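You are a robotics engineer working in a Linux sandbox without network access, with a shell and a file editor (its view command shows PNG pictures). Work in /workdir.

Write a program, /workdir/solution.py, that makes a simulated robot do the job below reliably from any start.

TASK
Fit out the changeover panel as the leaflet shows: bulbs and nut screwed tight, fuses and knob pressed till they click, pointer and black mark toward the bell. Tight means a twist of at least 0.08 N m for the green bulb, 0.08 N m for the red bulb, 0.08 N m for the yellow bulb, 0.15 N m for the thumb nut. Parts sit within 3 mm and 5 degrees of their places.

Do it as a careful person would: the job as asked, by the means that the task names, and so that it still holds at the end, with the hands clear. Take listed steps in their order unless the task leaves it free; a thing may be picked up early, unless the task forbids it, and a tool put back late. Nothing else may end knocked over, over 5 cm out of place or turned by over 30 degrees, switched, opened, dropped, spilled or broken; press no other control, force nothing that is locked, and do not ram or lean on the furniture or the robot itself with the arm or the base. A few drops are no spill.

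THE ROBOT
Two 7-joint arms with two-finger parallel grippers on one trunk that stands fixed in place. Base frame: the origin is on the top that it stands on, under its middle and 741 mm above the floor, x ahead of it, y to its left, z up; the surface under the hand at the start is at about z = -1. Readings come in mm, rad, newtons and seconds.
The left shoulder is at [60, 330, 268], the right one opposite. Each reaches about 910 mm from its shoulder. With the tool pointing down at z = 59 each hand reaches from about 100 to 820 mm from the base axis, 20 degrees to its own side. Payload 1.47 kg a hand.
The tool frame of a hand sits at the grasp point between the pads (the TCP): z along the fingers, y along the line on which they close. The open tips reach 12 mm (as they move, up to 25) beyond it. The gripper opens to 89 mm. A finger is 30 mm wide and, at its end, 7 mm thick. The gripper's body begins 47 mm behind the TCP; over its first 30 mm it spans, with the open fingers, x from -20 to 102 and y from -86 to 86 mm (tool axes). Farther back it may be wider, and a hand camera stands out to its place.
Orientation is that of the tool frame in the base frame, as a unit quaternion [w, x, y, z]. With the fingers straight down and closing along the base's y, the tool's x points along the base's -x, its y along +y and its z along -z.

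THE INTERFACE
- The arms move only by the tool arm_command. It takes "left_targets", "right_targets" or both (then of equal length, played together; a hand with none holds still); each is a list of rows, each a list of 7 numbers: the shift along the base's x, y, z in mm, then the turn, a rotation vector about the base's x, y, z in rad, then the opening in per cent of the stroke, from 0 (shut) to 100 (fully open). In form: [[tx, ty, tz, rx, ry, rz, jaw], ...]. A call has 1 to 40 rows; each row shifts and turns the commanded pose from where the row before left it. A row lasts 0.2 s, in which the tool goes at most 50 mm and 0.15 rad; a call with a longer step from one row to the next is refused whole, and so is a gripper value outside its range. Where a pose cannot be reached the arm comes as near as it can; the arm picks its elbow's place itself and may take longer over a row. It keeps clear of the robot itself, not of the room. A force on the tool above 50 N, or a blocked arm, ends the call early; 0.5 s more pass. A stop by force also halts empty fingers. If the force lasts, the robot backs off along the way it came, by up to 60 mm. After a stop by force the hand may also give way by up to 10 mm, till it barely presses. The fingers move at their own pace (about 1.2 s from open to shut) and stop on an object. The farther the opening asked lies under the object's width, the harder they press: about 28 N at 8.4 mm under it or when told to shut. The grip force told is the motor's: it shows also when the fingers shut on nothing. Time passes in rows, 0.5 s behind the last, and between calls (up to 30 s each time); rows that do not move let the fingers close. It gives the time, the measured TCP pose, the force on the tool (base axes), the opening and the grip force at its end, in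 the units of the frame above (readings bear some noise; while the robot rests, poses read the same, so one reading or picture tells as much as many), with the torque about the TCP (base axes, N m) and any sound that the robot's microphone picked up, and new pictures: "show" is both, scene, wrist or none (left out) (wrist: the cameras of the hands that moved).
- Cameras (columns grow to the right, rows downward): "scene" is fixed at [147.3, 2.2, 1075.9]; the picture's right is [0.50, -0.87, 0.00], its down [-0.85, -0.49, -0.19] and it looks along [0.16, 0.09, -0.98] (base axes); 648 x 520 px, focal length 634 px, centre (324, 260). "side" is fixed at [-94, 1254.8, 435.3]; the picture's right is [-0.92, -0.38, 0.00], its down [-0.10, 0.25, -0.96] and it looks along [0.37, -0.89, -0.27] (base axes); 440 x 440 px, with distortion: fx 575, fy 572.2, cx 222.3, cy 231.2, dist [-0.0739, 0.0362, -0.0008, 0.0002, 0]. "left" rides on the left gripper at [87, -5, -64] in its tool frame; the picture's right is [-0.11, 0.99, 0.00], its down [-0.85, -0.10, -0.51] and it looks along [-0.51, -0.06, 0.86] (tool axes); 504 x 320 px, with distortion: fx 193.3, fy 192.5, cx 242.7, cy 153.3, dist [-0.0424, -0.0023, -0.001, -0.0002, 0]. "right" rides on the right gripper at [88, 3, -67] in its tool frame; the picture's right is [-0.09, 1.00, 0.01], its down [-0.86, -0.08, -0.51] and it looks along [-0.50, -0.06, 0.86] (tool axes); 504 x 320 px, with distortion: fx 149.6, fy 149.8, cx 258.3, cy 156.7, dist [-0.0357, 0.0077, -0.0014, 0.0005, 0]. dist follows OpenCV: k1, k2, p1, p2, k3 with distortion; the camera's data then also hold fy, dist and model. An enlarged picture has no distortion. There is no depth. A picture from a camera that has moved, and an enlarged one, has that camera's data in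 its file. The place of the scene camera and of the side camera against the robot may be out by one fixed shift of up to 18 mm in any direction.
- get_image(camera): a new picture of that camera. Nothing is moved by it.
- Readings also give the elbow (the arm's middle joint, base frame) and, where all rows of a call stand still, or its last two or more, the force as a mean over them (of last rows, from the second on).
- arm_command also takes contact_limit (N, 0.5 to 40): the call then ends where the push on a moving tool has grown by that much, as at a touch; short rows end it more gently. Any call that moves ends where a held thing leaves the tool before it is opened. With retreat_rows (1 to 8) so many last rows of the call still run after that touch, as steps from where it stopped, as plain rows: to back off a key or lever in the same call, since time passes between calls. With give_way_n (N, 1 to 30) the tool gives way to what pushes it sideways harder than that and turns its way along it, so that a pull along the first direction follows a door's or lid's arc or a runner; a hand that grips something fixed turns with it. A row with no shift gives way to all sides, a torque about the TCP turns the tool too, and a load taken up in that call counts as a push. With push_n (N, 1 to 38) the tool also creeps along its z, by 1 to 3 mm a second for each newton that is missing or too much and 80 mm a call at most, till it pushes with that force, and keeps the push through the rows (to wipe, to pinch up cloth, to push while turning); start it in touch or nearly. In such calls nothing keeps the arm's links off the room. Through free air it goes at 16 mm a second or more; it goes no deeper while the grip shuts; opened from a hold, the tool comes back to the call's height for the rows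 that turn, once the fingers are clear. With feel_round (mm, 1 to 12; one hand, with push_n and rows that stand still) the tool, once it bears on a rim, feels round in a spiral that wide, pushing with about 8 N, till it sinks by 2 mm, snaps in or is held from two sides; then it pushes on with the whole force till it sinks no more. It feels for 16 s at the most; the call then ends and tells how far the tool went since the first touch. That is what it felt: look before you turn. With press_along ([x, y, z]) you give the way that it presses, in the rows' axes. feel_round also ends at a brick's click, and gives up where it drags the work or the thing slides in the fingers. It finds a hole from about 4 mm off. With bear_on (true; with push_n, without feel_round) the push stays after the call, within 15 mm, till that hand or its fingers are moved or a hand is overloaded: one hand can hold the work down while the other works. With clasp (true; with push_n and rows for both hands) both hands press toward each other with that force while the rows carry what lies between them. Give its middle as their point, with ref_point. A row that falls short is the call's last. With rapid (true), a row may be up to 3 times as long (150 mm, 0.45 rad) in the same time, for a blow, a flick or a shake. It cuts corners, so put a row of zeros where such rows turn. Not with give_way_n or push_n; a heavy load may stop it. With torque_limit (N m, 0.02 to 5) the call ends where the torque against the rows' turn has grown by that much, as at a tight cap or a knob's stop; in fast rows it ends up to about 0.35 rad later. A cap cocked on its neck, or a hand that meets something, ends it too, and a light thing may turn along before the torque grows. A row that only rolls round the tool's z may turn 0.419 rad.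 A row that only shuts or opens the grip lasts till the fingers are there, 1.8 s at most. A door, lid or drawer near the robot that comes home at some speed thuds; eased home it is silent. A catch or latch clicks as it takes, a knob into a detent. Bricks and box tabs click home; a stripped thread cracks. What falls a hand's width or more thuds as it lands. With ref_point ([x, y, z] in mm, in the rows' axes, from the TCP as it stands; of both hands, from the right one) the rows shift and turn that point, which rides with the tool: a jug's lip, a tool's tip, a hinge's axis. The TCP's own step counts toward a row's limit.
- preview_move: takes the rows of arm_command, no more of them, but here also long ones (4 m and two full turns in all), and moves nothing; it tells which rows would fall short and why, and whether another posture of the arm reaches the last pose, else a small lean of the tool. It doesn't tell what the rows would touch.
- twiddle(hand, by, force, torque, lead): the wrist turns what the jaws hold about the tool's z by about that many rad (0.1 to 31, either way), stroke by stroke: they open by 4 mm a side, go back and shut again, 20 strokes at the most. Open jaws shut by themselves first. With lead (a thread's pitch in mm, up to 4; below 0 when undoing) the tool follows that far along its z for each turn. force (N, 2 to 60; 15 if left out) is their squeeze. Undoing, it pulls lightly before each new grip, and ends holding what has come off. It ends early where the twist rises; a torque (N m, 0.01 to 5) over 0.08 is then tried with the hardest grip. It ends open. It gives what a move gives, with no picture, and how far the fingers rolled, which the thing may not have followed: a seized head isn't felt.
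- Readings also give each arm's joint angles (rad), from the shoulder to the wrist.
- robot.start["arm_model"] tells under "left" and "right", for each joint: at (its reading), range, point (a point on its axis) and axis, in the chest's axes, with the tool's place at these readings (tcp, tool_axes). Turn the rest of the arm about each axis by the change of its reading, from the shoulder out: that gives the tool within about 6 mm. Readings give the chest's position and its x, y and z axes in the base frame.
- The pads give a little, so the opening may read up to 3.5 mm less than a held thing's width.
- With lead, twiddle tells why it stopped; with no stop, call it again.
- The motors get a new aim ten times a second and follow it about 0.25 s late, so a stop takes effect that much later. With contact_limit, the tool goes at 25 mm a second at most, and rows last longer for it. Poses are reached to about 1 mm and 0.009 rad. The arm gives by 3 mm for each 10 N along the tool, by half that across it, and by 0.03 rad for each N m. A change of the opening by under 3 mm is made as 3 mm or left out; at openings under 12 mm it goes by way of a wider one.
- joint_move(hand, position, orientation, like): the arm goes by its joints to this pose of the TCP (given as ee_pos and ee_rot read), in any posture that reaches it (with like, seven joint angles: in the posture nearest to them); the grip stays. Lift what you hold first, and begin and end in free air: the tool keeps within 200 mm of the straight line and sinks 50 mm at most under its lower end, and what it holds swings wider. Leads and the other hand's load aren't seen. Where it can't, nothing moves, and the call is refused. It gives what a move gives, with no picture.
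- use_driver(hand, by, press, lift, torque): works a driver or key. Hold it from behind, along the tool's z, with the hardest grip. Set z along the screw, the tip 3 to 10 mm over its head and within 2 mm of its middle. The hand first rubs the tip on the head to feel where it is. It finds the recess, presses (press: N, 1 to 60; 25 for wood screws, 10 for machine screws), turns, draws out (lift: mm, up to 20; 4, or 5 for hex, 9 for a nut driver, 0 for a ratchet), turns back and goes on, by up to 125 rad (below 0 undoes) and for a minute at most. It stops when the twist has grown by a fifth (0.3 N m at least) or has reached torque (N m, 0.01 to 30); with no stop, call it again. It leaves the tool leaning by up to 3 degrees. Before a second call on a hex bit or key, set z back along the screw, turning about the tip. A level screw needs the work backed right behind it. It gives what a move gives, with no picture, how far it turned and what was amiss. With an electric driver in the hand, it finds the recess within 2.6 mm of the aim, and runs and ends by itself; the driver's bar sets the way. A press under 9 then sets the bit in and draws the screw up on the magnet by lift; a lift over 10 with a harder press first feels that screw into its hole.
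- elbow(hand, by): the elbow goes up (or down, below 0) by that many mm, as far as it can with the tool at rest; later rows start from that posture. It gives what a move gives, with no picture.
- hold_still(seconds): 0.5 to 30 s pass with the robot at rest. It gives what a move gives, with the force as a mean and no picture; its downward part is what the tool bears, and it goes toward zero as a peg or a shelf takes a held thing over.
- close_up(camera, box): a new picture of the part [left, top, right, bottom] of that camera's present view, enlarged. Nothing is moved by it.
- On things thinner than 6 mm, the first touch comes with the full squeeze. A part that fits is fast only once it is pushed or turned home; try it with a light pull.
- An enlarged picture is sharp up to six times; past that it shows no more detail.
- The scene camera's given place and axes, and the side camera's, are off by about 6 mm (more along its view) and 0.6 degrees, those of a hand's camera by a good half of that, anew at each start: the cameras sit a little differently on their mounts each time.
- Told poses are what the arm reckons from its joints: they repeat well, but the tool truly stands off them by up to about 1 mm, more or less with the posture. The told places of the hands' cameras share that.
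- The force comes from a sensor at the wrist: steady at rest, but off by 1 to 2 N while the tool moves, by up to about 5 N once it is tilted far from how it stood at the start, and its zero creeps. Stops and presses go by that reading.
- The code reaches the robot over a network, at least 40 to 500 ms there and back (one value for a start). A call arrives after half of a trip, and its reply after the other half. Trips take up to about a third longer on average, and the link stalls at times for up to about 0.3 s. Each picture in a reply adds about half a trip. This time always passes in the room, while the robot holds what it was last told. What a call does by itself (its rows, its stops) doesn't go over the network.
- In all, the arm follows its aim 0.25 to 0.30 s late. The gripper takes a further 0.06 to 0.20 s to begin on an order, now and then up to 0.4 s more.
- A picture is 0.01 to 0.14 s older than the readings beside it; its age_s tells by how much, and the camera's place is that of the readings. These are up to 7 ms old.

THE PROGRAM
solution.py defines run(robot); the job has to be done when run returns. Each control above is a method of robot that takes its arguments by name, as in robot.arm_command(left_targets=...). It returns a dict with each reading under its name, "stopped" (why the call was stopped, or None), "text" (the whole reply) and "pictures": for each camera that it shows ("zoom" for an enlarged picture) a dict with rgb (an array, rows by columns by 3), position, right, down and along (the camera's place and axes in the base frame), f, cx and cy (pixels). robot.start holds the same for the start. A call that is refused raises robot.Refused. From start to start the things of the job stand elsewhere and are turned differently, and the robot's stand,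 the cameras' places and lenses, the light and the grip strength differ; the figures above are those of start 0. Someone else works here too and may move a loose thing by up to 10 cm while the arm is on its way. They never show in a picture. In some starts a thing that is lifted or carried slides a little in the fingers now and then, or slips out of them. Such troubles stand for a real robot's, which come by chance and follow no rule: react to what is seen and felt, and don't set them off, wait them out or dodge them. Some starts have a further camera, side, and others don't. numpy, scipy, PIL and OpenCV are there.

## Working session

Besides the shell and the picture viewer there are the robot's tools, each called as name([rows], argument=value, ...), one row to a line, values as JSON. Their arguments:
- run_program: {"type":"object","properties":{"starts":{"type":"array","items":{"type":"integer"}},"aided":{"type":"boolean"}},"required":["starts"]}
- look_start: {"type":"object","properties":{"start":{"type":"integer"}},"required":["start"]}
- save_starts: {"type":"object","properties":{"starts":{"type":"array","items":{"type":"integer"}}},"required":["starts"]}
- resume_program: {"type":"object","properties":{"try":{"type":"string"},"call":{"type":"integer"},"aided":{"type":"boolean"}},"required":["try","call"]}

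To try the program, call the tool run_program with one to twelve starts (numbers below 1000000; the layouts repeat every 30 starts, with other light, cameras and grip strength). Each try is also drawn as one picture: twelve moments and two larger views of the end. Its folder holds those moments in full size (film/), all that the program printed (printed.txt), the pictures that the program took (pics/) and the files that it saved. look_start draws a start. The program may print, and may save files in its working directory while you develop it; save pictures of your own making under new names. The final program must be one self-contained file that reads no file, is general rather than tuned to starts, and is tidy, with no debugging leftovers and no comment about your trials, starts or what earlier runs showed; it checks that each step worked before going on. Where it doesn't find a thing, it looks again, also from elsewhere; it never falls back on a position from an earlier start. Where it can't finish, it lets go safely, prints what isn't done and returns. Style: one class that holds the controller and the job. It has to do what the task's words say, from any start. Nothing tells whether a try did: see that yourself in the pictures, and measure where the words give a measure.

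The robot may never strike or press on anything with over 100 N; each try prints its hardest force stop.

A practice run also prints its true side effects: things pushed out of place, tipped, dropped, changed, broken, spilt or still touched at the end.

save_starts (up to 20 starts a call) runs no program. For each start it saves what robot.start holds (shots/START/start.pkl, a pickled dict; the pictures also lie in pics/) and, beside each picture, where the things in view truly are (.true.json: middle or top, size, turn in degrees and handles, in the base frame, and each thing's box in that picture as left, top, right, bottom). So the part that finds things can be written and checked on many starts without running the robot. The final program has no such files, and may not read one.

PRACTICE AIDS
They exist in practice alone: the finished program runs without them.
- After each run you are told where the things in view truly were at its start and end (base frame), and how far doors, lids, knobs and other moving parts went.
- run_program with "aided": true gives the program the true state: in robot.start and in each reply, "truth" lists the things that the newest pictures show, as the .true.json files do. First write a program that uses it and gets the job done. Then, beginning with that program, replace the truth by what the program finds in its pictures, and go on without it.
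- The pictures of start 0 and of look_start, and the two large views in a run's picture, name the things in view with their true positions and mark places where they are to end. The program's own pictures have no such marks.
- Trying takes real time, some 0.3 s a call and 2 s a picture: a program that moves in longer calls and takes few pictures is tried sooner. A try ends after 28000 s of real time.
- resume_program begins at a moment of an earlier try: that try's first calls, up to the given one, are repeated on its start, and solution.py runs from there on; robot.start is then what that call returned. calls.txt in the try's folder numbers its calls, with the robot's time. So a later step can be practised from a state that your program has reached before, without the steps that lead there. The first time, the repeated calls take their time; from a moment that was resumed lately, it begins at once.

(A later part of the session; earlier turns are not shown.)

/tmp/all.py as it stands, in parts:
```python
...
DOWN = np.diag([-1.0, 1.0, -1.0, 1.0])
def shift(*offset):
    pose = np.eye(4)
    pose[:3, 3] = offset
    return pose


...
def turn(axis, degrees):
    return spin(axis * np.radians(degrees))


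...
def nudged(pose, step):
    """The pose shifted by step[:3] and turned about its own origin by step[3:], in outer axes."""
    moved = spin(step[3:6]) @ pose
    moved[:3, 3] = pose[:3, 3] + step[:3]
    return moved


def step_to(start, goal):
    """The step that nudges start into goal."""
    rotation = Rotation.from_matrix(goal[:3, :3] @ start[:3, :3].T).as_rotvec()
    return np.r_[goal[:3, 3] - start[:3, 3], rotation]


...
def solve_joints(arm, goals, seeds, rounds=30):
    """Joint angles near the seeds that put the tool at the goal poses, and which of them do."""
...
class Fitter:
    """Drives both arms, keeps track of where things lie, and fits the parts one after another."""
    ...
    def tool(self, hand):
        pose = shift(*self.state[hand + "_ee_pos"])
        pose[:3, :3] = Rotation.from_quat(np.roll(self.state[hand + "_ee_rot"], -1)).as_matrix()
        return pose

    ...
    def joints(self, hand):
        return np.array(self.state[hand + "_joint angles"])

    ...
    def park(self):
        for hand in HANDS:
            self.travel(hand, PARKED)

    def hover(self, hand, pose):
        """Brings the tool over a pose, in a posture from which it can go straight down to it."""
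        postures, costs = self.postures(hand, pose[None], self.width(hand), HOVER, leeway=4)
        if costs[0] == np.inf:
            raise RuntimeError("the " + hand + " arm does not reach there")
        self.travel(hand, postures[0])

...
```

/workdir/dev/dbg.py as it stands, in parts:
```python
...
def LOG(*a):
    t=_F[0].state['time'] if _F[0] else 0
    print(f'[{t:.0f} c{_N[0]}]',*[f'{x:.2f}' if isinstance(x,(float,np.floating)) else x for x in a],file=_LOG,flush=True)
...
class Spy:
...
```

```bash
cd /workdir && cat src/h_work.py; cat dev/dbg.py dev/main.py build.sh
```

```text
    # ------------------------------------------------------------ carrying

    def view_of(self, camera, kind, pose):
        return self.look(camera, apply(pose, SHAPES[kind].points), 12)

    def refit(self, part, views):
        """Refines the pose of a loose part; raises where it does not lie about as it was thought to."""
        model, slips = SHAPES[part.kind], [0 * Z] + ([] if views[1:] else list(lathe((9, 0), sides=6)))
        pose, _ = max((fit_pose(model, shift(*slip) @ part.pose, views, [3, 3, 0.7, 0.008, 0.008, 0.05], FINE)
                       for slip in slips), key=lambda fit: fit[1] - 0.004 * norm((fit[0] - part.pose)[:3, 3]))
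        _, match = fit_pose(model, pose, views[-1:], [1, 1, 1, 0, 0, 0], FINE[2:])
        askew, better = fit_pose(model, pose, views[-1:], [3, 3, 2, 0.2, 0.2, 0.1], (3, 3, *FINE[1:]))
        LOG("refit", part.kind, match, step_to(part.pose, pose) * [1, 1, 1, 57, 57, 57], better, skew(part.kind, askew, pose))
        DRAW("refit", views[-1], (part.kind, pose))
        is_askew = better > match + 0.1 and skew(part.kind, askew, pose) > 6
        if match < 0.45 or is_askew or is_mistaken(part, pose, views[-1]):
            self.forget(part)
            raise RuntimeError("it does not lie as it was thought to")
        part.pose = pose

    def pick(self, part, hand, hold):
        self.set_jaws(hand, hold.opening)
        self.hover(hand, part.pose @ hold.pose)
        views = [self.view_of(hand, part.kind, part.pose)]
        self.refit(part, views)
        self.glide(hand, raised(part.pose @ hold.pose, 40))
        if not self.glide(hand, part.pose @ hold.pose, contact_limit=5):
            raise RuntimeError("the fingers met something on their way down")
        self.refit(part, [*views, self.view_of(hand, part.kind, part.pose)])
        self.glide(hand, part.pose @ hold.pose)
        self.set_jaws(hand, hold.width - 9)
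        LOG("gripped", self.width(hand), hold.width, self.state[hand + "_finger_force"], self.force(hand))
        if not -3.5 < self.width(hand) - hold.width < 1.5:
            raise RuntimeError("the fingers did not shut on it squarely")
        # The pads centre the part and square it up, so only its play along them is left.
        play = step_to(np.eye(4), inverse(part.pose @ hold.pose) @ self.tool(hand)) * [1, 0, 1, 0, 1, 0]
        part.in_hand = inverse(hold.pose @ nudged(np.eye(4), play))
        part.taken_at, part.width = self.tool(hand), self.width(hand)
        self.held[hand] = part
        self.lift(hand, HOVER)
        self.check_hold(hand)

    def is_holding(self, hand):
        """Whether a part is still between the fingers; one that has left them is forgotten."""
        part = self.held[hand]
        if part is not None and self.width(hand) < part.width - 5:
            part.pose, self.held[hand] = self.tool(hand), None
            self.forget(part)
        return self.held[hand] is not None

    def check_hold(self, hand):
        """Looks how the part sits in the fingers now; along the line of sight only a clear slide shows."""
        if not self.is_holding(hand):
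            raise RuntimeError("it slipped out of the fingers")
        part, tool = self.held[hand], self.tool(hand)
        model, believed = SHAPES[part.kind], tool @ part.in_hand
        sight = tool @ turn(Y, heading((middle_of(part.kind, part.in_hand) - self.mounts[hand][:3, 3])[[2, 0]]))
        view = self.view_of(hand, part.kind, believed)

        def slide(pose):
            moved = (middle_of(part.kind, pose) - middle_of(part.kind, believed)) @ sight[:3, :3]
            return np.hypot(norm(moved / [1.2, 9, 3.6]), skew(part.kind, pose, believed) / 4)

        pose, match = fit_pose(model, believed, [view], [0.5, 0.3, 0, 0.004, 0.01, 0.004], (1.5, 1, 0.7, 0.5), sight)
        LOG("hold", part.kind, match, step_to(part.in_hand, inverse(tool) @ pose) * [1, 1, 1, 57, 57, 57], self.width(hand))
        if match < 0.8:
            starts = [tool @ shift(x, 0, z) @ turn(Y, tilt) @ part.in_hand
                      for x in (-4, 0, 4) for z in (-4, 0, 4, 8) for tilt in (-10, 0, 10)]
            slid = max((fit_pose(model, start, [view], [3, 0.3, 3, 0.01, 0.15, 0.01], FINE, tool) for start in starts),
                       key=lambda fit: fit[1] - 0.015 * slide(fit[0]))
            LOG("slid?", slid[1], slide(slid[0]), step_to(part.in_hand, inverse(tool) @ slid[0]) * [1, 1, 1, 57, 57, 57], tool[2, :3])
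            if slid[1] > match + 0.05 and (slide(slid[0]) > 1 or match < 0.55):
                pose, match = slid
                LOG("SLID", part.kind, match, step_to(part.in_hand, inverse(tool) @ pose) * [1, 1, 1, 57, 57, 57], self.width(hand))
        DRAW("hold", view, (part.kind, pose))
        if match < 0.45:
            raise RuntimeError("it has slid too far in the fingers")
        part.pose, part.in_hand = pose, inverse(tool) @ pose

    def let_go(self, hand):
        """Opens the fingers a little and lifts the hand clear."""
        if self.is_holding(hand):
            part, self.held[hand] = self.held[hand], None
            part.pose = self.tool(hand) @ part.in_hand
        self.set_jaws(hand, self.width(hand) + 9)
        self.lift(hand, HOVER)

    def set_down(self, hand, tool):
        """Lowers the held part till it rests, with the tool at about the given pose, and lets it go."""
        self.glide(hand, raised(tool, 30), contact_limit=5)
        self.glide(hand, raised(tool, -8), 5, contact_limit=3)
        self.let_go(hand)

    # ------------------------------------------------------------ fitting

    def sight_panel(self, hand, place):
        """Refines the panel's pose from a look around one of its places."""
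        spot = (self.fixtures["panel"] @ place.poses[0])[:3, 3]
        view = self.screened(self.look(hand, spot, 80), "panel")
        pose, match = fit_pose(SHAPES["panel"], self.fixtures["panel"], [view], [3, 3, 0.5, 0.002, 0.002, 0.02],
                               (6, *FINE))
        LOG("panel", match, apply(pose @ inverse(self.fixtures["panel"]), spot) - spot, step_to(self.fixtures["panel"], pose)[3:] * 57)
        DRAW("panel", view, ("panel", pose))
        if match < 0.55:
            raise RuntimeError("the panel no longer lies where it did")
        spot = (pose @ place.poses[0])[:3, 3]
        self.move_panel(shift(*spot[:2], self.table) @ turn(Z, heading(pose[:, 0])) @ shift(*-place.poses[0][:2, 3], 0))

    def insert(self, hand, place, rough_goal):
        """Lowers the held part into its place till it rests there, and lets it go."""
        part = self.held[hand]
        self.glide(hand, raised(rough_goal @ inverse(part.in_hand), place.rim + 14))
        for feel in (0, 2, 4):
            self.check_hold(hand)
            self.sight_panel(hand, place)
            goal = self.home_of(place, rough_goal)
            self.glide(hand, raised(goal @ inverse(part.in_hand), place.rim + 3))
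            unloaded = self.force(hand)
            self.sounds = part.sounds = []
            for options in [{}, {"feel_round": feel}][:1 + bool(feel)]:
                self.push(hand, place.push, unloaded, 6 + int(place.rim / 2), **options)
                height = (self.tool(hand) @ part.in_hand - goal)[2, 3]
                LOG("sunk", place.name, step_to(np.eye(4), inverse(goal) @ self.tool(hand) @ part.in_hand) * [1, 1, 1, 57, 57, 57])
                if self.is_holding(hand) and height < place.rest + min(4, (place.rim - place.rest) / 2):
                    part.seat = place
                    if place.clicks:
                        self.click_home(hand, part, unloaded)
                    self.push(hand, 2, unloaded, 4)
                    self.let_go(hand)
                    return
            self.lift(hand, place.rim + 12 - height, 10)
        raise RuntimeError("it does not go into its place")

    def home_of(self, place, pose):
        """Of the poses in which a part fits a place, the one that is turned least from the given one."""
        return min(self.fixtures["panel"] @ place.poses, key=lambda home: norm(step_to(home, pose)[3:]))

    def click_home(self, hand, part, unloaded):
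        """Bears down a little harder each time till the part clicks, then eases off."""
        for force in range(14, part.seat.clicks + 2 * min(self.setbacks, 2) + 1, 2):
            if has_clicked(part):
                break
            self.push(hand, force, unloaded, 5)
        for force in (*range(force - 8, 4, -6), 4):
            self.push(hand, force, unloaded, 3)
        part.is_fast = has_clicked(part)

    def come_over(self, place, height):
        """Brings a hand over a place, upright; gives it and its pose with the TCP height above the place."""
        poses = np.array([self.fixtures["panel"] @ place.poses[0] @ shift(0, 0, height) @ turn(Z, yaw) @ DOWN
                          for yaw in (ANY_WAY if place.lead else range(0, 360, 90))])
        crowding = self.body_cost(poses, STROKE / 2, self.obstacles())
        choices = []
        for hand in HANDS:
            postures, costs = self.postures(hand, poses, STROKE, HOVER)
            costs += crowding + 0.15 * norm(postures - self.joints(hand)) + 0.5 * bool(place.lead) * np.abs(postures[:, 6])
            costs += max(0, self.setbacks - 1) * self.chance.random(len(costs))
            choices.append(SimpleNamespace(cost=costs.min(), hand=hand, pose=poses[costs.argmin()]))
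        best = min(choices, key=cost_of)
        self.set_jaws(best.hand, 60)
        self.hover(best.hand, best.pose)
        on_panel = inverse(self.fixtures["panel"]) @ best.pose
        self.sight_panel(best.hand, place)
        return best.hand, self.fixtures["panel"] @ on_panel

    def inspect(self, hand, part, height):
        """Looks whether a part sits squarely in its place, height mm above home; raises if not."""
        goal = raised(self.home_of(part.seat, part.pose), height)
        view = self.screened(self.view_of(hand, part.kind, goal), part)
        part.pose, match = fit_pose(SHAPES[part.kind], goal, [view], [0.7, 0.7, 1.5, 0.02, 0.02, 0.1], FINE, goal)
        LOG("inspect", part.seat.name, match, step_to(np.eye(4), inverse(goal) @ part.pose) * [1, 1, 1, 57, 57, 57])
        DRAW("inspect", view, (part.kind, part.pose))
        is_off = norm((part.pose - goal)[:3, 3]) > 3 + height or skew(part.kind, part.pose, goal) > 5 + height
        if match < 0.45 or is_off or is_mistaken(part, part.pose, view):
            if not part.is_fast:
                self.forget(part)
            raise RuntimeError("it does not sit squarely in its place")

    def press(self, hand, part, home):
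        """Presses a part that rests in its place with shut fingers till it clicks."""
        self.set_jaws(hand, 0)
        self.glide(hand, raised(home, part.seat.rim + 5))
        unloaded = self.force(hand)
        self.push(hand, 6, unloaded, 12)
        LOG("touch", (self.tool(hand) - home)[2, 3])
        self.click_home(hand, part, unloaded)
        LOG("pressed", (self.tool(hand) - home)[2, 3])
        self.glide(hand, raised(home, HOVER))
        self.set_jaws(hand, 60)

    def screw(self, hand, part, home):
        """Takes a part that rests in its place from above and turns it till it is tight."""
        place = part.seat
        self.set_jaws(hand, GRIPS[part.kind][0].width + 14)
        self.glide(hand, raised(home, 45))
        if not self.glide(hand, raised(home, place.rest), contact_limit=5):
            raise RuntimeError("the fingers met something on their way down")
        for _ in range(4):
            self.record(hand, self.robot.twiddle(hand=hand, by=31, torque=place.torque, lead=place.lead), None)
            if self.state["stopped"]:
                break
        part.is_fast = "rose to the torque" in (self.state["stopped"] or "")
        LOG("screwed", (self.tool(hand) - home)[2, 3])
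        self.lift(hand, HOVER)

    def fasten(self, part, hand=None):
        """Screws or presses home a part that rests in its place, and looks whether it sits there well."""
        place, way = part.seat, GRIPS[part.kind][0]
        is_due = (place.lead or place.clicks) and not part.is_fast
        if is_due or hand is None:
            hand, home = self.come_over(place, way.face[:, 2].min() + tip_reach(way.width) if place.lead
                                        else SHAPES[part.kind].points[:, 2].max() + tip_reach(0))
        if is_due:
            self.inspect(hand, part, place.rest)
            (self.screw if place.lead else self.press)(hand, part, home)
            if not part.is_fast:
                raise RuntimeError("it did not come tight" if place.lead else "it did not click home")
        self.inspect(hand, part, 0.0)

    # ------------------------------------------------------------ the job

    def attempt(self, place):
        """Finds the part for a place, carries it there and fastens it."""
        if self.setbacks:
            self.survey()
        for _ in range(8):
            self.seek(place)
            if self.seated(place):
                return self.fasten(*self.seated(place))
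            carry = self.plan(place)
            part, hand = carry.part, carry.hand
            LOG("PLAN", place.name, hand, carry.is_last, carry.cost, carry.hold.width, carry.hold.opening, degrees_between((part.pose @ carry.hold.pose)[:3, 2], -Z), part.pose[:3, 3], tilt_of(part.pose), carry.goal[:3, 3], tilt_of(carry.goal))
            if self.setbacks and not part.is_examined:
                self.examine_anew(place, part)
                continue
            self.pick(part, hand, carry.hold)
            self.hover(hand, carry.goal @ carry.hold.pose)
            if carry.is_last:
                self.insert(hand, place, carry.goal)
                return self.fasten(part, hand)
            self.check_hold(hand)
            self.set_down(hand, carry.goal @ inverse(part.in_hand))
            part.pose = carry.goal
            if degrees_between(part.pose[2, :3], stances(part.kind)[0][2, :3]) > 5:
                self.examine_anew(place, part)
        raise RuntimeError("it does not come to lie handily")

    def examine_anew(self, place, part):
        self.forget(part)
        self.examine(place, self.last_seen)

    def recover(self):
        """Puts down what a hand still holds, where it was taken if it can, and lifts the hands off the work."""
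        for hand in HANDS:
            if self.is_holding(hand):
                self.lift(hand, 40)
                with contextlib.suppress(RuntimeError, self.robot.Refused):
                    self.hover(hand, self.held[hand].taken_at)
            if self.is_holding(hand):
                lowest = apply(self.aims[hand], self.load_balls(hand)[:, :3])[:, 2].min()
                self.set_down(hand, raised(self.aims[hand], self.table - lowest))
            elif self.hand_room(self.tool(hand)[None], self.width(hand), self.obstacles()) < 30:
                self.let_go(hand)

    def persist(self, name, step, *arguments):
        """Takes a step, and after each setback lets go and takes it again; says whether it worked."""
        self.last_seen = None
        for self.setbacks in range(TRIES):
            try:
                SAVE(self)
                if self.setbacks:
                    self.recover()
                step(*arguments)
                return True
            except (RuntimeError, ValueError, self.robot.Refused) as setback:
                print(f"{name}: {setback}")
                LOG("SETBACK", name, setback, traceback.format_exc() if isinstance(setback, ValueError) else "")
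        return False

    def prepare(self):
        """Finds the panel, learns how the cameras sit, and takes stock of the table."""
        self.park()
        view = self.overview("scene")
        self.find_leaflet(view)
        seen = self.find_panel(view)
        self.fixtures["panel"] = self.seek_panel() if seen is None else seen
        self.calibrate()
        if seen is not None:
            self.mounts["scene"] = view.pose = self.fixtures["panel"] @ inverse(seen) @ view.pose
        self.find_leaflet(view)
        self.find_clutter(view)
        self.survey(view)

    def review(self):
        """With the hands clear, looks over the finished panel, and closely at any part that is in doubt."""
        self.park()
        view = self.view_of("scene", "panel", self.fixtures["panel"])
        for part in (part for place in SEATS for part in self.seated(place)):
            part.is_fast = True
            _, match = fit_pose(SHAPES[part.kind], self.home_of(part.seat, part.pose), [self.screened(view, part)],
                                [1.5, 1.5, 0, 0, 0, 0], FINE[1:])
            LOG("review", part.seat.name, match)
            if match < 0.5:
                self.fasten(part)

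    def withdraw(self):
        self.recover()
        self.park()

    def work(self):
        """Takes the job's steps in order till one fails, ends with the hands clear and tells what is left."""
        steps = [("finding the panel", self.prepare), *((place.name, self.attempt, place) for place in SEATS),
                 ("the final check", self.review)]
        while steps and self.persist(*steps[0]):
            del steps[0]
        self.persist("clearing the hands", self.withdraw)
        print("Not done: " + ", ".join(step[0] for step in steps) if steps else "The panel is fitted out.")


def run(robot):
    Fitter(robot).work()

import pickle,time,traceback
from PIL import Image
np.set_printoptions(precision=2,suppress=True,linewidth=220)
_LOG=open('log.txt','w'); _F=[None]
def LOG(*a):
    t=_F[0].state['time'] if _F[0] else 0
    print(f'[{t:.0f} c{_N[0]}]',*[f'{x:.2f}' if isinstance(x,(float,np.floating)) else x for x in a],file=_LOG,flush=True)
_N=[0]; KEEP=True
def extra(r): return [re.sub(r': the force on the tool changed by as much as was asked; the commanded pose now lies on the row.s line, as far along as the tool got','',l) for l in r['text'].split('\n') if not l.startswith(('left_','right_','chest','time')) and 'joints allow' not in l and 'stops so far' not in l]
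class Spy:
    def __init__(s,r): s._r=r; s.start=r.start; s.Refused=r.Refused
    def __getattr__(s,n):
        fn=getattr(s._r,n)
        def call(**k):
            if time.time()-_T0>CAP_REAL or (_F[0] and _F[0].state['time']>CAP_SIM): raise Cap()
            _N[0]+=1
            try: r=fn(**k)
            except s.Refused as e: _N[0]-=1; LOG('REFUSED',n,str(e)[:300]); raise
            if n not in('close_up','get_image','preview_move'):
                h=k.get('hand') or ('left' if 'left_targets' in k else 'right')
                o={a:b for a,b in k.items() if a not in('hand','left_targets','right_targets','position','orientation','like','press_along')}
                if extra(r) or o: LOG('   >',n,h,o,r[h+'_ee_pos'],'F',r[h+'_force'],'T',r[h+'_ft_torque'],'w',r[h+'_grip_width'],r[h+'_finger_force'],extra(r))
            return r
        return call
def tpose(t):
    k={'porcelain fuse':'fuse','switch cover':'cover','bell gong':'gong','pointer knob':'knob','thumb nut':'nut','changeover panel':'panel'}.get(t['name'],'bulb' if t['name'].endswith('bulb') else t['name'])
    return k,np.array(t['centre'])
def DRAW(name,view,*things):
    im=cv2.resize(view.rgb.astype(np.uint8),None,fx=1.5,fy=1.5,interpolation=cv2.INTER_CUBIC)
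    for kind,pose in things:
        for p in outline(SHAPES[kind],inverse(view.pose)@pose,view,5).pixels: cv2.circle(im,tuple(int(round(16*(1.5*a+.25))) for a in p),10,(255,0,255),-1,cv2.LINE_AA,4)
    Image.fromarray(im).save(f'v{_N[0]:04d}_{name}.jpg',quality=85)
    if KEEP: pickle.dump((view.rgb.astype(np.uint8),view.pose,view.f,view.centre,view.screens,things),open(f'w{_N[0]:04d}_{name}.pkl','wb'))
def SAVE(f):
    pickle.dump({k:v for k,v in vars(f).items() if k not in('robot','state','prepare','attempt','backdrop','travel')},open(f'st{_N[0]}.pkl','wb')); LOG('SAVED',_N[0])
def LOAD(robot,fn):
    f=Fitter.__new__(Fitter); vars(f).update(pickle.load(open(fn,'rb'))); f.robot=Spy(robot); f.state=robot.start; _F[0]=f; _N[0]=int(re.findall(r'st(\d+)\.pkl',fn)[0]); return f
import threading,os
CAP_REAL,CAP_SIM,DROP=3000,2400,0
_T0=time.time()
def _kill(): LOG('WATCHDOG'); os._exit(0)
_W=threading.Timer(CAP_REAL+120,_kill); _W.daemon=True; _W.start()
class Cap(BaseException): pass
def dropper(f,prob):
    rng=np.random.default_rng(int(f.lenses['scene']['rgb'].sum())); done=set(); travel=f.travel; fit=f.attempt; cur=[None]
    def fit2(pl): cur[0]=id(pl); return fit(pl)
    def travel2(h,goal):
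        if f.held[h] is not None and cur[0] not in done:
            done.add(cur[0])
            if rng.random()<prob:
                R=f.route(h,goal); k=rng.integers(len(R))
                for q in R[:k]: f.swing(h,f.joints(h),q)
                a=f.joints(h); f.swing(h,a,a+rng.uniform(.1,.95)*(R[k]-a))
                d=(tool_poses(f.arms[h],R[k])[0]-f.tool(h))[:3,3]; d=d/norm(d)*min(20,norm(d)/3); d[2]=max(d[2],0)
                f.jaws[h]=STROKE; LOG('DROP',f.held[h].kind,f.tool(h)[:3,3]); f.rows(h,[np.r_[d,0,0,0]]*3+[np.zeros(6)]*4); f.set_jaws(h,0); f.lift(h,10)
                raise RuntimeError('test drop')
        return travel(h,goal)
    f.travel=travel2; f.attempt=fit2
def run(robot):
    t0=time.time(); c0=time.process_time()
    try:
        if robot.start['time']>1:
            fn=open('/workdir/dev/resume.txt').read().strip(); f=LOAD(robot,fn)
            for p in f.parts:
                if p.seat: p.seat=[s for s in SEATS if np.allclose(s.poses[0],p.seat.poses[0])][0]
            import glob
            rgb,pose,ff,c,sc,th=pickle.load(open(sorted(glob.glob(os.path.dirname(fn)+'/w*survey.pkl'))[0],'rb')); f.backdrop=make_view(dict(rgb=rgb,f=ff,cx=c[0]+.5,cy=c[1]+.5),pose); f.backdrop.things=list(th)
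            DRAW('survey',f.backdrop,*th)
            f.prepare=lambda:None; fit=f.attempt; done=[id(p.seat) for p in f.parts]; f.attempt=lambda pl:id(pl) in done or fit(pl)
        else: f=Fitter(Spy(robot)); _F[0]=f
        if DROP: dropper(f,DROP)
        f.work()
    except (Exception,Cap): LOG(traceback.format_exc()); print('CRASH',traceback.format_exc().strip().split('\n')[-1])
    LOG('END real',time.time()-t0,'cpu',time.process_time()-c0,os.getcwd())
#!/bin/bash
cd /workdir; cat src/*.py "$@" > solution.py; python3 -m py_compile solution.py
```

```bash
cd /workdir && cat dev/sl.sh dev/lib.py dev/why.py dev/ed.py; grep -n "PLAN\|SETBACK\|REFUSED\|out of reach" runs/023_start6/log.txt | cut -c1-330 | tail -50; ls runs/023_start6 | head -30
```

```text
#!/bin/bash
# short log
cat /workdir/runs/$1/log.txt | sed -E "s/ +> (arm_command|joint_move) (left|right) (\{[^}]*\}) \[[^]]*, ([-0-9.]+)\] F (\[[^]]*\]) T \[[^]]*\] w ([0-9.]+) [0-9.]+/ > \3 z\4 F\5 w\6/; s/  +/ /g; s/'//g; s/; the commanded pose is now the measured one//" | grep -v "contact_limit.*\[\]$\|\] found \|^ \[\|\] calib\|\] leaflet\|\] tin\|\] tea" | cut -c1-${2:-190}
import traceback,glob,pickle,json,time,sys
from PIL import Image
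_src=''.join(open(_f).read() for _f in sorted(glob.glob('/workdir/src/*.py'))); open('/tmp/all.py','w').write(_src); exec(compile(_src,'/tmp/all.py','exec'))
np.set_printoptions(precision=2,suppress=True,linewidth=200)
def shot(s): return pickle.load(open(f'/workdir/shots/{s}/start.pkl','rb'))
def truth(s):
    T={}
    for f in glob.glob(f'/workdir/shots/{s}/pics/*.true.json'):
        for t in json.load(open(f))['things']: T[(t['name'],tuple(t['centre']))]=t
    return list(T.values())
def dots(im,px,col=(255,0,255),k=1,r=12):
    for p in px: cv2.circle(im,tuple(int(round(16*(k*a+(k-1)/2))) for a in p),r,col,-1,cv2.LINE_AA,4)
    return im
def montage(ims,cols,out):
    ims=list(ims)
    while len(ims)%cols: ims.append(np.zeros_like(ims[0]))
    Image.fromarray(np.vstack([np.hstack(ims[i:i+cols]) for i in range(0,len(ims),cols)])).save(out)
def LOG(*a): print(*a)
KN={'porcelain fuse':'fuse','switch cover':'cover','bell gong':'gong','pointer knob':'knob','thumb nut':'nut','green bulb':'bulb','red bulb':'bulb','yellow bulb':'bulb','bulb block':'bulb block','grooved block':'grooved block'}
def world(s):
    "an offline Fitter that knows the truth of start s"
    f=Fitter(SimpleNamespace(start=shot(s))); T=truth(s)
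    tp=[t for t in T if 'panel' in t['name']][0]; f.table=tz=tp['foot_top_z'][0]
    f.fixtures['panel']=shift(*tp['centre'][:2],tz)@turn(Z,tp['yaw'])
    for t in T:
        at=shift(*t['centre'][:2],tz); k=KN.get(t['name'])
        if 'leaf' in t['name']: f.fixtures['leaflet']=at@turn(Z,t['yaw'])@shift(0,-20,0)
        if 'glass' in t['name']: f.fixtures['tea glass']=at
        if k:
            p=at@lying(k,turn(Y,-t['tilt']),[t['yaw']+180])[0] if k in('fuse','bulb') else at@turn(Z,t['yaw'])
            f.parts.append(new_part(k,t['name'].split()[0] if k=='bulb' else None,p,1))
    return f
def wview(fn):
    rgb,pose,f,c,sc,th=pickle.load(open(fn,'rb')); v=make_view(dict(rgb=rgb,f=f,cx=c[0]+.5,cy=c[1]+.5),pose); v.screens=sc; v.own_screens=min(5,len(sc)); return v,th
def drawn(v,*things,k=1.5):
    im=cv2.resize(v.rgb.astype(np.uint8),None,fx=k,fy=k,interpolation=cv2.INTER_CUBIC)
    for kind,pose in things: dots(im,outline(SHAPES[kind] if isinstance(kind,str) else kind,inverse(v.pose)@pose,v,5).pixels,k=k,r=10)
    return im
def DRAW(*a): pass
def saved(run,n):
    s=int(run.split('start')[1]); f=Fitter(SimpleNamespace(start=shot(s%20 if s%30>19 else s%30))); vars(f).update(pickle.load(open(f'/workdir/runs/{run}/st{n}.pkl','rb')))
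    f.state=dict(f.state); f.state['right_joint angles']=f.state['left_joint angles']=PARKED
    for p in f.parts:
        if p.seat: p.seat=[s for s in SEATS if np.allclose(s.poses[0],p.seat.poses[0])][0]
    return f
exec(open('dev/lib.py').read())
def rooms(self,hand,angles,opening):
    centres, radii, links = self.arm_balls(hand, angles, opening)
    other = self.arm_balls(HANDS[hand == "left"], PARKED, STROKE)[0]
    def apart(mine, theirs, tc):
        return (norm(centres[:, mine, None] - tc[:, None, theirs]) - radii[mine, None] - radii[theirs]).min((1, 2))
    swung = (links > 1) & (links < 7)
    return np.array([(gaps(self.tall(), centres[:, swung])-radii[swung]).min(1),(centres[:, swung, 2] - self.table-radii[swung]).min(1),apart((links > 4) & (links < 7), links < 3, centres),apart(links == 7, links < 3, centres),apart(links == 7, (links > 2) & (links < 6), centres),apart(links > 2, radii > 20, other)]).T
def why(f,part):
    ob=f.obstacles([part]); goal=shift(*f.free_spots(part)[0])@lying(part.kind,stances(part.kind)[0],[0])[0]
    H=f.holds(part.kind,part.pose,goal,ob); print(part.kind,middle_of(part.kind,part.pose),len(H))
    for h in H:
        T=(part.pose@h.pose)[None]; bc=f.body_cost(T,h.opening,ob)[0]; s=f'w{h.width}/{h.opening} z{T[0,:3,2]} x{T[0,:3,0]} c{h.cost:.1f} body {bc:.1f}'
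        if bc<np.inf:
            for hand in HANDS:
                arm=f.arms[hand]; q,ok=solve_joints(arm,np.repeat(T,3,0),np.vstack([seed_joints(arm,T,w) for w in (0,.8,-.8)]))
                if ok.any():
                    R=rooms(f,hand,q[ok],h.opening); s+=f' {hand[0]}{R[(R-[5,70,26,22,-10,20]).min(1).argmax()].round().astype(int)} {f.postures(hand,T,h.opening,HOVER)[1][0]:.1f}'
            print(s)
if __name__=='__main__':
    f=saved('022_start2',596); print(f.arms['left'].limits); why(f,f.loose(SEATS[-3])[0])
    f=saved('022_start6',228); why(f,f.loose(SEATS[4])[0])
def sub(fn,old,new,n=1):
    p='/workdir/'+fn; s=open(p).read()
    assert s.count(old)>=1,(fn,old[:60]); assert n==0 or s.count(old)==n,(fn,'count',s.count(old),old[:60])
    open(p,'w').write(s.replace(old,new))
def redef(fn,name,new):
    "replace a function or method (up to the next blank line followed by a line of <= its indentation)"
    import re
    p='/workdir/'+fn; L=open(p).read().split('\n')
    i=[k for k,l in enumerate(L) if re.match(r'(    )?def '+name+r'\(',l)]; assert len(i)==1,(name,i); i=i[0]
    ind=len(L[i])-len(L[i].lstrip()); j=i+1
    while j<len(L) and (not L[j].strip() or len(L[j])-len(L[j].lstrip())>ind): j+=1
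    if new:
        while not L[j-1].strip(): j-=1
    L[i:j]=new.strip('\n').split('\n') if new else []
    open(p,'w').write('\n'.join(L))
63:[205 c97] PLAN fuse right True 2.10 40 58 30.00 [134.32 150.95   4.16] 90.00 [ 282.7  -157.05   23.16] 0.00
83:[251 c127] PLAN fuse left False 4.50 36 54 0.23 [  58.51 -149.83    4.04] 89.78 [140.95  64.32   4.16] 90.00
92:[296 c150] PLAN fuse right True 2.47 40 58 30.00 [140.95  64.32   4.16] 90.00 [ 294.7  -223.5    23.16] 0.00
108:[346 c180] PLAN cover right True 0.97 54 72 0.14 [ 577.37 -525.04   -6.98] 0.14 [ 312.47 -319.34   15.16] 0.00
124:[415 c218] PLAN knob left True 1.91 12 22 15.34 [ 168.74 -295.37   -6.9 ] 0.41 [ 312.53 -320.07   45.96] 0.00
125:[433 c219] REFUSED joint_move it found no way there; nothing moved
126:[435 c220] REFUSED joint_move it found no way there; nothing moved
127:[437 c221] REFUSED joint_move it found no way there; nothing moved
128:[438 c222] REFUSED joint_move it found no way there; nothing moved
129:[438 c222] SETBACK knob it found no way there; nothing moved 
148:[572 c286] PLAN knob left False 3.56 12 22 29.95 [ 168.62 -295.14   -6.5 ] 0.50 [510.   179.    -6.84] 0.00
150:[604 c293]    > arm_command left {'contact_limit': 5} [168.8, -287.2, 56.6] F [-0.1, -0.5, 0.0] T [0.06, -0.01, 0.02] w 22.80 0.10 ["left hand out of reach, approached as far as the arm can: row 1 (row 1: the arm would meet the robot's body; short by 10.0 mm and 0.0 rad)"]
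152:[606 c295]    > arm_command left {} [168.7, -287.2, 56.6] F [-0.2, -0.6, -0.3] T [0.05, -0.01, 0.03] w 22.80 0.00 ["left hand out of reach, approached as far as the arm can: row 1 (row 1: the arm would meet the robot's body; short by 14.0 mm and 0.0 rad)"]
154:[609 c296] SETBACK knob the fingers did not shut on it squarely 
173:[749 c360] PLAN knob left True 1.90 12 22 14.98 [ 168.63 -295.13   -7.36] 0.02 [ 312.53 -320.07   45.96] 0.00
174:[768 c361] REFUSED joint_move it found no way there; nothing moved
175:[770 c362] REFUSED joint_move it found no way there; nothing moved
176:[772 c363] REFUSED joint_move it found no way there; nothing moved
177:[773 c364] REFUSED joint_move it found no way there; nothing moved
178:[773 c364] SETBACK knob it found no way there; nothing moved 
197:[907 c427] PLAN knob left True 2.53 12 22 15.55 [ 168.87 -295.3    -6.23] 0.55 [ 312.53 -320.07   45.96] 0.00
198:[928 c428] REFUSED joint_move it found no way there; nothing moved
199:[930 c429] REFUSED joint_move it found no way there; nothing moved
200:[932 c430] REFUSED joint_move it found no way there; nothing moved
201:[934 c431] REFUSED joint_move it found no way there; nothing moved
202:[934 c431] SETBACK knob it found no way there; nothing moved 
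221:[1070 c491] PLAN knob left True 3.22 12 22 15.26 [ 168.55 -295.34   -7.07] 0.27 [ 312.53 -320.07   45.96] 0.00
222:[1092 c492] REFUSED joint_move it found no way there; nothing moved
223:[1095 c493] REFUSED joint_move it found no way there; nothing moved
224:[1097 c494] REFUSED joint_move it found no way there; nothing moved
225:[1098 c495] REFUSED joint_move it found no way there; nothing moved
226:[1098 c495] SETBACK knob it found no way there; nothing moved 
245:[1234 c557] PLAN knob left True 2.49 12 22 15.40 [ 168.8  -295.12   -6.36] 0.58 [ 312.53 -320.07   45.96] 0.00
246:[1257 c559] REFUSED joint_move it found no way there; nothing moved
247:[1260 c560] REFUSED joint_move it found no way there; nothing moved
248:[1262 c561] REFUSED joint_move it found no way there; nothing moved
249:[1263 c562] REFUSED joint_move it found no way there; nothing moved
250:[1263 c562] SETBACK knob it found no way there; nothing moved 
269:[1399 c623] PLAN knob left True 3.26 12 22 15.20 [ 168.81 -295.18   -6.53] 0.20 [ 312.53 -320.07   45.96] 0.00
270:[1422 c624] REFUSED joint_move it found no way there; nothing moved
271:[1424 c625] REFUSED joint_move it found no way there; nothing moved
272:[1426 c626] REFUSED joint_move it found no way there; nothing moved
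273:[1428 c627] REFUSED joint_move it found no way there; nothing moved
274:[1428 c627] SETBACK knob it found no way there; nothing moved 
293:[1566 c689] PLAN knob left True 2.91 12 22 15.33 [ 168.96 -295.29   -5.99] 0.34 [ 312.53 -320.07   45.96] 0.00
294:[1593 c691] REFUSED joint_move it found no way there; nothing moved
295:[1596 c692] REFUSED joint_move it found no way there; nothing moved
296:[1598 c693] REFUSED joint_move it found no way there; nothing moved
297:[1599 c694] REFUSED joint_move it found no way there; nothing moved
298:[1599 c694] SETBACK knob it found no way there; nothing moved 
calls.txt
film
film.png
log.txt
pics
printed.txt
solution.py
st0.pkl
st127.pkl
st180.pkl
st203.pkl
st222.pkl
st296.pkl
st364.pkl
st431.pkl
st45.pkl
st495.pkl
st562.pkl
st627.pkl
st694.pkl
st74.pkl
v0045_survey.jpg
v0052_refit.jpg
v0055_refit.jpg
v0059_hold.jpg
v0065_hold.jpg
v0066_panel.jpg
v0074_inspect.jpg
v0083_refit.jpg
v0086_refit.jpg
```

look_start(start=6)

```text
time: 0.0
left_ee_pos: [462.2, -23.1, 297.7]
left_ee_rot: [0.0, 0.0, 1.0, 0.0]
left_force: [0.0, 0.0, 0.0]
left_ft_torque: [0.0, 0.0, 0.0]
left_grip_width: 88.8
left_finger_force: 0.1
left_joint angles: [0.586, 0.195, 0.152, 1.6, -0.03, 1.346, -2.4]
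left_elbow: [146.0, 264.1, 545.0]
right_ee_pos: [400.4, -500.5, 328.5]
right_ee_rot: [0.001, 0.0, 1.0, 0.0]
right_force: [0.0, 0.0, 0.0]
right_ft_torque: [0.0, 0.0, 0.0]
right_grip_width: 88.8
right_finger_force: 0.0
right_joint angles: [-1.063, -0.387, 0.489, 2.086, 0.182, 1.405, 2.506]
right_elbow: [49.1, -258.9, 557.0]
chest position: [-0.0, 0.0, 267.9]
chest axes: [[1.0, 0.0003, 0.0], [-0.0003, 1.0, 0.0], [0.0, 0.0, 1.0]]
pictures: runs/024_start6/pics/000_scene.png, runs/024_start6/pics/000_right.png, runs/024_start6/pics/000_left.png, runs/024_start6/pics/000_side.png
```

View /workdir/runs/024_start6/pics/000_scene.png

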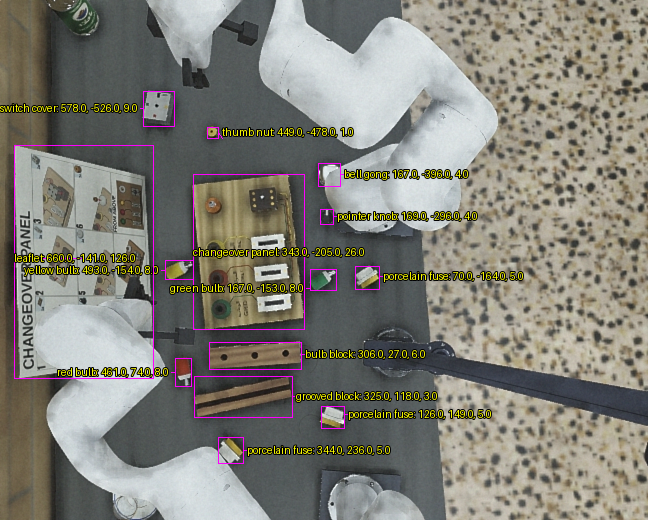

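```bash
cd /workdir && grep -ln preview_move dev/*.py; grep -rn -A6 "preview" runs/*/log.txt runs/*/printed.txt 2>/dev/null | cut -c1-400 | head -30; python3 dev/why.py | cut -c1-200
```

```text
dev/dbg.py
[[-3.05 -2.02 -3.05 -0.05 -3.05 -1.66 -3.05]
 [ 3.05  2.06  3.05  3.16  3.05  3.11  3.05]]
bulb [110.72 -44.35  10.45] 72
w28/46 z[-0.09  0.54 -0.84] x[-0.34 -0.81 -0.48] c2.5 body 0.8 l[ 91 135 184 303  33  71] 0.1
w28/46 z[-0.09  0.54 -0.84] x[0.34 0.81 0.48] c2.5 body 0.8 l[ 91 135 184 277  33  71] 0.2
w28/46 z[ 0.17  0.69 -0.71] x[0.17 0.69 0.71] c0.9 body 0.5 l[ 44 108 198 291  33  13] inf
w28/46 z[-0.    0.73 -0.68] x[0.35 0.64 0.68] c3.0 body 0.3 l[ 69 108 205 303  33  12] inf
w28/46 z[ 0.35  0.64 -0.68] x[-0.    0.73  0.68] c3.0 body 0.5 l[ 84 108 202 244  33  31] 0.9
w28/46 z[ 0.21  0.84 -0.5 ] x[0.12 0.48 0.87] c1.3 body 0.4 l[ 12  69 216 285  33 -23] inf
w28/46 z[ 0.09  0.87 -0.48] x[0.34 0.43 0.84] c3.4 body 0.6 l[-28  71 221 295  33 -33] inf
w28/46 z[ 0.34  0.81 -0.48] x[-0.09  0.54  0.84] c3.4 body 0.3 l[ 72  71 222 249  33 -11] inf
knob [ 168.82 -296.52    5.1 ] 36
w12/22 z[-0.01 -0.47 -0.88] x[ 0.    0.88 -0.47] c0.9 body 0.6 l[ 97 144 184 405  33  30] 1.1
w12/22 z[-0.    0.53 -0.85] x[-0.01 -0.85 -0.53] c1.0 body 0.1
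w12/22 z[-0.01 -0.23 -0.97] x[ 0.01  0.97 -0.23] c0.6 body 0.0 l[ 82 159 202 430  33  21] inf
w12/22 z[-0.    0.29 -0.96] x[-0.01 -0.96 -0.29] c0.6 body 0.1 l[100 156 236 412  33  -5] inf
w12/22 z[-0.01  0.03 -1.  ] x[0.01 1.   0.03] c0.4 body 0.1 l[ 72 162 222 430  33  10] inf
w12/22 z[-0.01  0.03 -1.  ] x[-0.01 -1.   -0.03] c0.4 body 0.1 l[100 162 222 443  33  10] inf
w12/22 z[-0.    0.29 -0.96] x[0.01 0.96 0.29] c0.6 body 0.1 l[ 60 156 235 384  33 -28] inf
w12/22 z[-0.01 -0.23 -0.97] x[-0.01 -0.97  0.23] c0.6 body 0.0 l[100 159 207 423  33  21] inf
w12/22 z[-0.    0.53 -0.85] x[0.01 0.85 0.53] c1.0 body 0.1
w12/22 z[-0.01 -0.47 -0.88] x[-0.   -0.88  0.47] c0.9 body 0.1 l[ 98 143 184 406  33  30] 1.0
w12/22 z[ 0.    0.73 -0.69] x[0.01 0.69 0.73] c1.5 body 0.2
w12/22 z[-0.01 -0.69 -0.73] x[-0.   -0.73  0.69] c1.4 body 0.1 l[ 43 116 192 388  33  35] 0.6 r[100 116  17  35  33 358] inf
w32/50 z[ 0.25  0.03 -0.97] x[-0.97  0.01 -0.25] c2.3 body 0.0 l[100 154 225 441  33 -46] inf
w32/50 z[-0.01  0.03 -1.  ] x[ 1.   -0.01 -0.01] c2.1 body 0.0 l[ 91 156 222 447  33 -12] inf
w32/50 z[-0.01  0.03 -1.  ] x[-1.    0.01  0.01] c2.1 body 0.0 l[100 156 226 444  33 -38] inf
w32/50 z[ 0.25  0.03 -0.97] x[ 0.97 -0.01  0.25] c2.3 body 0.0 l[100 154 223 443  33 -47] inf
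w32/50 z[-0.26  0.03 -0.96] x[-0.96 -0.    0.26] c2.4 body 0.0 l[100 153 227 448  33 -13] inf
w32/50 z[ 0.5   0.02 -0.87] x[ 0.87 -0.02  0.49] c2.6 body 0.1 l[ 22 138 221 444  33 -65] inf
w32/50 z[-0.5   0.03 -0.86] x[-0.86 -0.01  0.5 ] c2.7 body 0.1 l[100 137 233 448  33   7] inf r[100 137  65   7  33 526] inf
w32/50 z[ 0.7   0.02 -0.71] x[ 0.71 -0.03  0.7 ] c3.0 body 0.2 l[-15 110 224 444  33 -63] inf
```

```bash
cd /workdir && cat > dev/e11.py <<'EOF'
def run(robot):
    try:
        f=Fitter(Spy(robot)); _F[0]=f; f.table=-7
        f.park()
        home=shift(300,-250,120)@turn(Z,-90)@DOWN
        f.hover('left',home)
        out=[]
        axis=np.array([60,-330,0.])
        k=0
        for jaw in (25,100):
          for az in (20,):
            for yaw in (0,90,180):
              for tilt in (0,30):
                d=turn(Z,az)[:3,0]
                P=shift(*(axis+d*260+10*Z))@turn(Z,az)@turn(Y,tilt)@turn(Z,yaw)@DOWN
                rows=[[*step_to(f.tool('left'),P),jaw],[*(-d*200),0,0,0,jaw]]
                try:
                    t=time.time(); r=robot.preview_move(left_targets=[list(map(float,x)) for x in rows])
                    LOG(jaw,az,yaw,tilt,time.time()-t,r['text'],list(r.keys()) if not k else ''); k+=1
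                except robot.Refused as e: LOG('ref',e)
    except (Exception,Cap): LOG(traceback.format_exc())
EOF
./build.sh dev/dbg.py dev/e11.py
```

```text
(no output)
```

run_program(starts=[6])

```text
start 6: the program ran to its end; ended at 29 s after 23 calls; force stops 0; side effects: none; picture: runs/025_start6/film.png
truly, at the start (base frame, mm): changeover panel middle [343.0, -205.0, 26.0], turned -80.0 degrees; switch cover middle [578.0, -526.0, 9.0], turned 176.0 degrees; bell gong middle [167.0, -396.0, 4.0], turned -77.0 degrees; green bulb middle [167.0, -153.0, 8.0], turned 122.0 degrees; red bulb middle [461.0, 74.0, 8.0], turned -6.0 degrees; yellow bulb middle [493.0, -154.0, 8.0], turned 31.0 degrees; porcelain fuse middle [70.0, -164.0, 5.0], turned -53.0 degrees; porcelain fuse middle [344.0, 236.0, 5.0], turned 49.0 degrees; porcelain fuse middle [126.0, 149.0, 5.0], turned -103.0 degrees; pointer knob middle [169.0, -296.0, 4.0], turned -180.0 degrees; thumb nut middle [449.0, -478.0, 1.0], turned 15.0 degrees; leaflet middle [660.0, -141.0, 126.0], turned -81.0 degrees; bulb block middle [306.0, 27.0, 6.0], turned -82.0 degrees; grooved block middle [325.0, 118.0, 3.0], turned -74.0 degrees
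truly, at the end (base frame, mm): changeover panel middle [343.0, -205.0, 26.0], turned -80.0 degrees; switch cover middle [578.0, -526.0, 9.0], turned 176.0 degrees; bell gong middle [167.0, -396.0, 4.0], turned -77.0 degrees; green bulb middle [167.0, -153.0, 8.0], turned 122.0 degrees; red bulb middle [461.0, 74.0, 8.0], turned -6.0 degrees; yellow bulb middle [493.0, -154.0, 8.0], turned 31.0 degrees; porcelain fuse middle [70.0, -164.0, 5.0], turned -53.0 degrees; porcelain fuse middle [344.0, 236.0, 5.0], turned 49.0 degrees; porcelain fuse middle [126.0, 149.0, 5.0], turned -103.0 degrees; pointer knob middle [169.0, -296.0, 4.0], turned -180.0 degrees; thumb nut middle [449.0, -478.0, 1.0], turned 15.0 degrees; bulb block middle [306.0, 27.0, 6.0], turned -82.0 degrees; leaflet middle [660.0, -141.0, 126.0], turned -81.0 degrees; grooved block middle [325.0, 118.0, 3.0], turned -74.0 degrees
```

```bash
cd /workdir && cat $(ls -d runs/*_start6 | tail -1)/log.txt | cut -c1-700
```

```text
[26 c11] 25 20 0 0 0.38 left hand would fall short: row 1, 2 (row 1: the arm would meet the robot's body; short by 101.0 mm and 1.065 rad; no clear posture reaches the last pose from here) ['stopped', 'text', 'left hand would fall short', 'pictures']
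[26 c11] 25 20 0 30 0.36 left hand would fall short: row 1, 2 (row 1: joint 7 at its end (1 is at the shoulder); short by 96.0 mm and 1.047 rad; no clear posture reaches the last pose from here) 
[26 c11] 25 20 90 0 0.56 left hand would fall short: row 2 (row 2: the arm would meet the robot's body; short by 111.0 mm and 0.0 rad; no clear posture reaches the last pose from here) 
[26 c11] 25 20 90 30 0.52 left hand would fall short: row 2 (row 2: the arm would meet the robot's body; short by 78.0 mm and 0.0 rad; no clear posture reaches the last pose from here) 
[26 c11] 25 20 180 0 0.37 left hand would fall short: row 2 (row 2: the arm would meet the robot's body; short by 78.0 mm and 0.0 rad; no clear posture reaches the last pose from here) 
[26 c11] 25 20 180 30 0.41 left hand would fall short: row 2 (row 2: the arm would meet the robot's body; short by 20.0 mm and 0.0 rad; no clear posture reaches the last pose from here) 
[26 c11] 100 20 0 0 0.36 left hand would fall short: row 1, 2 (row 1: the arm would meet the robot's body; short by 101.0 mm and 1.065 rad; no clear posture reaches the last pose from here) 
[26 c11] 100 20 0 30 0.32 left hand would fall short: row 1, 2 (row 1: joint 7 at its end (1 is at the shoulder); short by 96.0 mm and 1.047 rad; no clear posture reaches the last pose from here) 
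[26 c11] 100 20 90 0 0.51 left hand would fall short: row 2 (row 2: the arm would meet the robot's body; short by 111.0 mm and 0.0 rad; no clear posture reaches the last pose from here) 
[26 c11] 100 20 90 30 0.49 left hand would fall short: row 2 (row 2: the arm would meet the robot's body; short by 78.0 mm and 0.0 rad; no clear posture reaches the last pose from here) 
[26 c11] 100 20 180 0 0.34 left hand would fall short: row 2 (row 2: the arm would meet the robot's body; short by 78.0 mm and 0.0 rad; no clear posture reaches the last pose from here) 
[26 c11] 100 20 180 30 0.38 left hand would fall short: row 2 (row 2: the arm would meet the robot's body; short by 20.0 mm and 0.0 rad; no clear posture reaches the last pose from here) 
```

```bash
cd /workdir && cat > dev/e11.py <<'EOF'
def run(robot):
    try:
        f=Fitter(Spy(robot)); _F[0]=f; f.table=-7
        key=int(robot.start['left_ee_pos'][0]*10); rng=np.random.default_rng(key)
        f.park(); out=[]
        for hand,axis,azs,hxy,n in (('left',(60,-330),(-30,75),(330,-200),150),('left',(0,0),(-60,70),(330,60),80),('right',(60,-330),(-60,70),(400,-330),70)):
            for hy in (-90,0,90):
                try: f.hover(hand,shift(*hxy,120)@turn(Z,hy)@DOWN); break
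                except RuntimeError as e: LOG(e)
            axis=np.array([*axis,0.]); arm=f.arms[hand]; q=f.joints(hand); T=f.tool(hand)
            for k in range(n):
                for _ in range(50):
                    az=rng.uniform(*azs); d=turn(Z,az)[:3,0]; la=az+rng.uniform(-90,90); tilt=rng.uniform(0,55)
                    P=shift(*(axis+d*235+rng.uniform(5,35)*Z))@turn(Z,la)@turn(Y,tilt)@turn(Z,rng.uniform(0,360))@DOWN
                    s=step_to(T,P); a=q[None]; ok=True
                    for u in np.linspace(.1,1,10):
                        a,fit=solve_joints(arm,nudged(T,s*u)[None],a,8); ok&=bool(abs(a[0,6])<2.6 and fit[0])
                    if ok: break
                rows=[[0,0,0,*s[3:],25],[*s[:3],0,0,0,25],[*(-d*175),0,0,0,25]]
                try:
                    r=robot.preview_move(**{hand+'_targets':[list(map(float,x)) for x in rows]})
                    out.append((hand,axis,P,d,r['text'],a[0]))
                except robot.Refused as e: LOG('ref',e)
            pickle.dump(out,open('probe.pkl','wb'))
    except (Exception,Cap): LOG(traceback.format_exc())
EOF
./build.sh dev/dbg.py dev/e11.py
```

```text
(no output)
```

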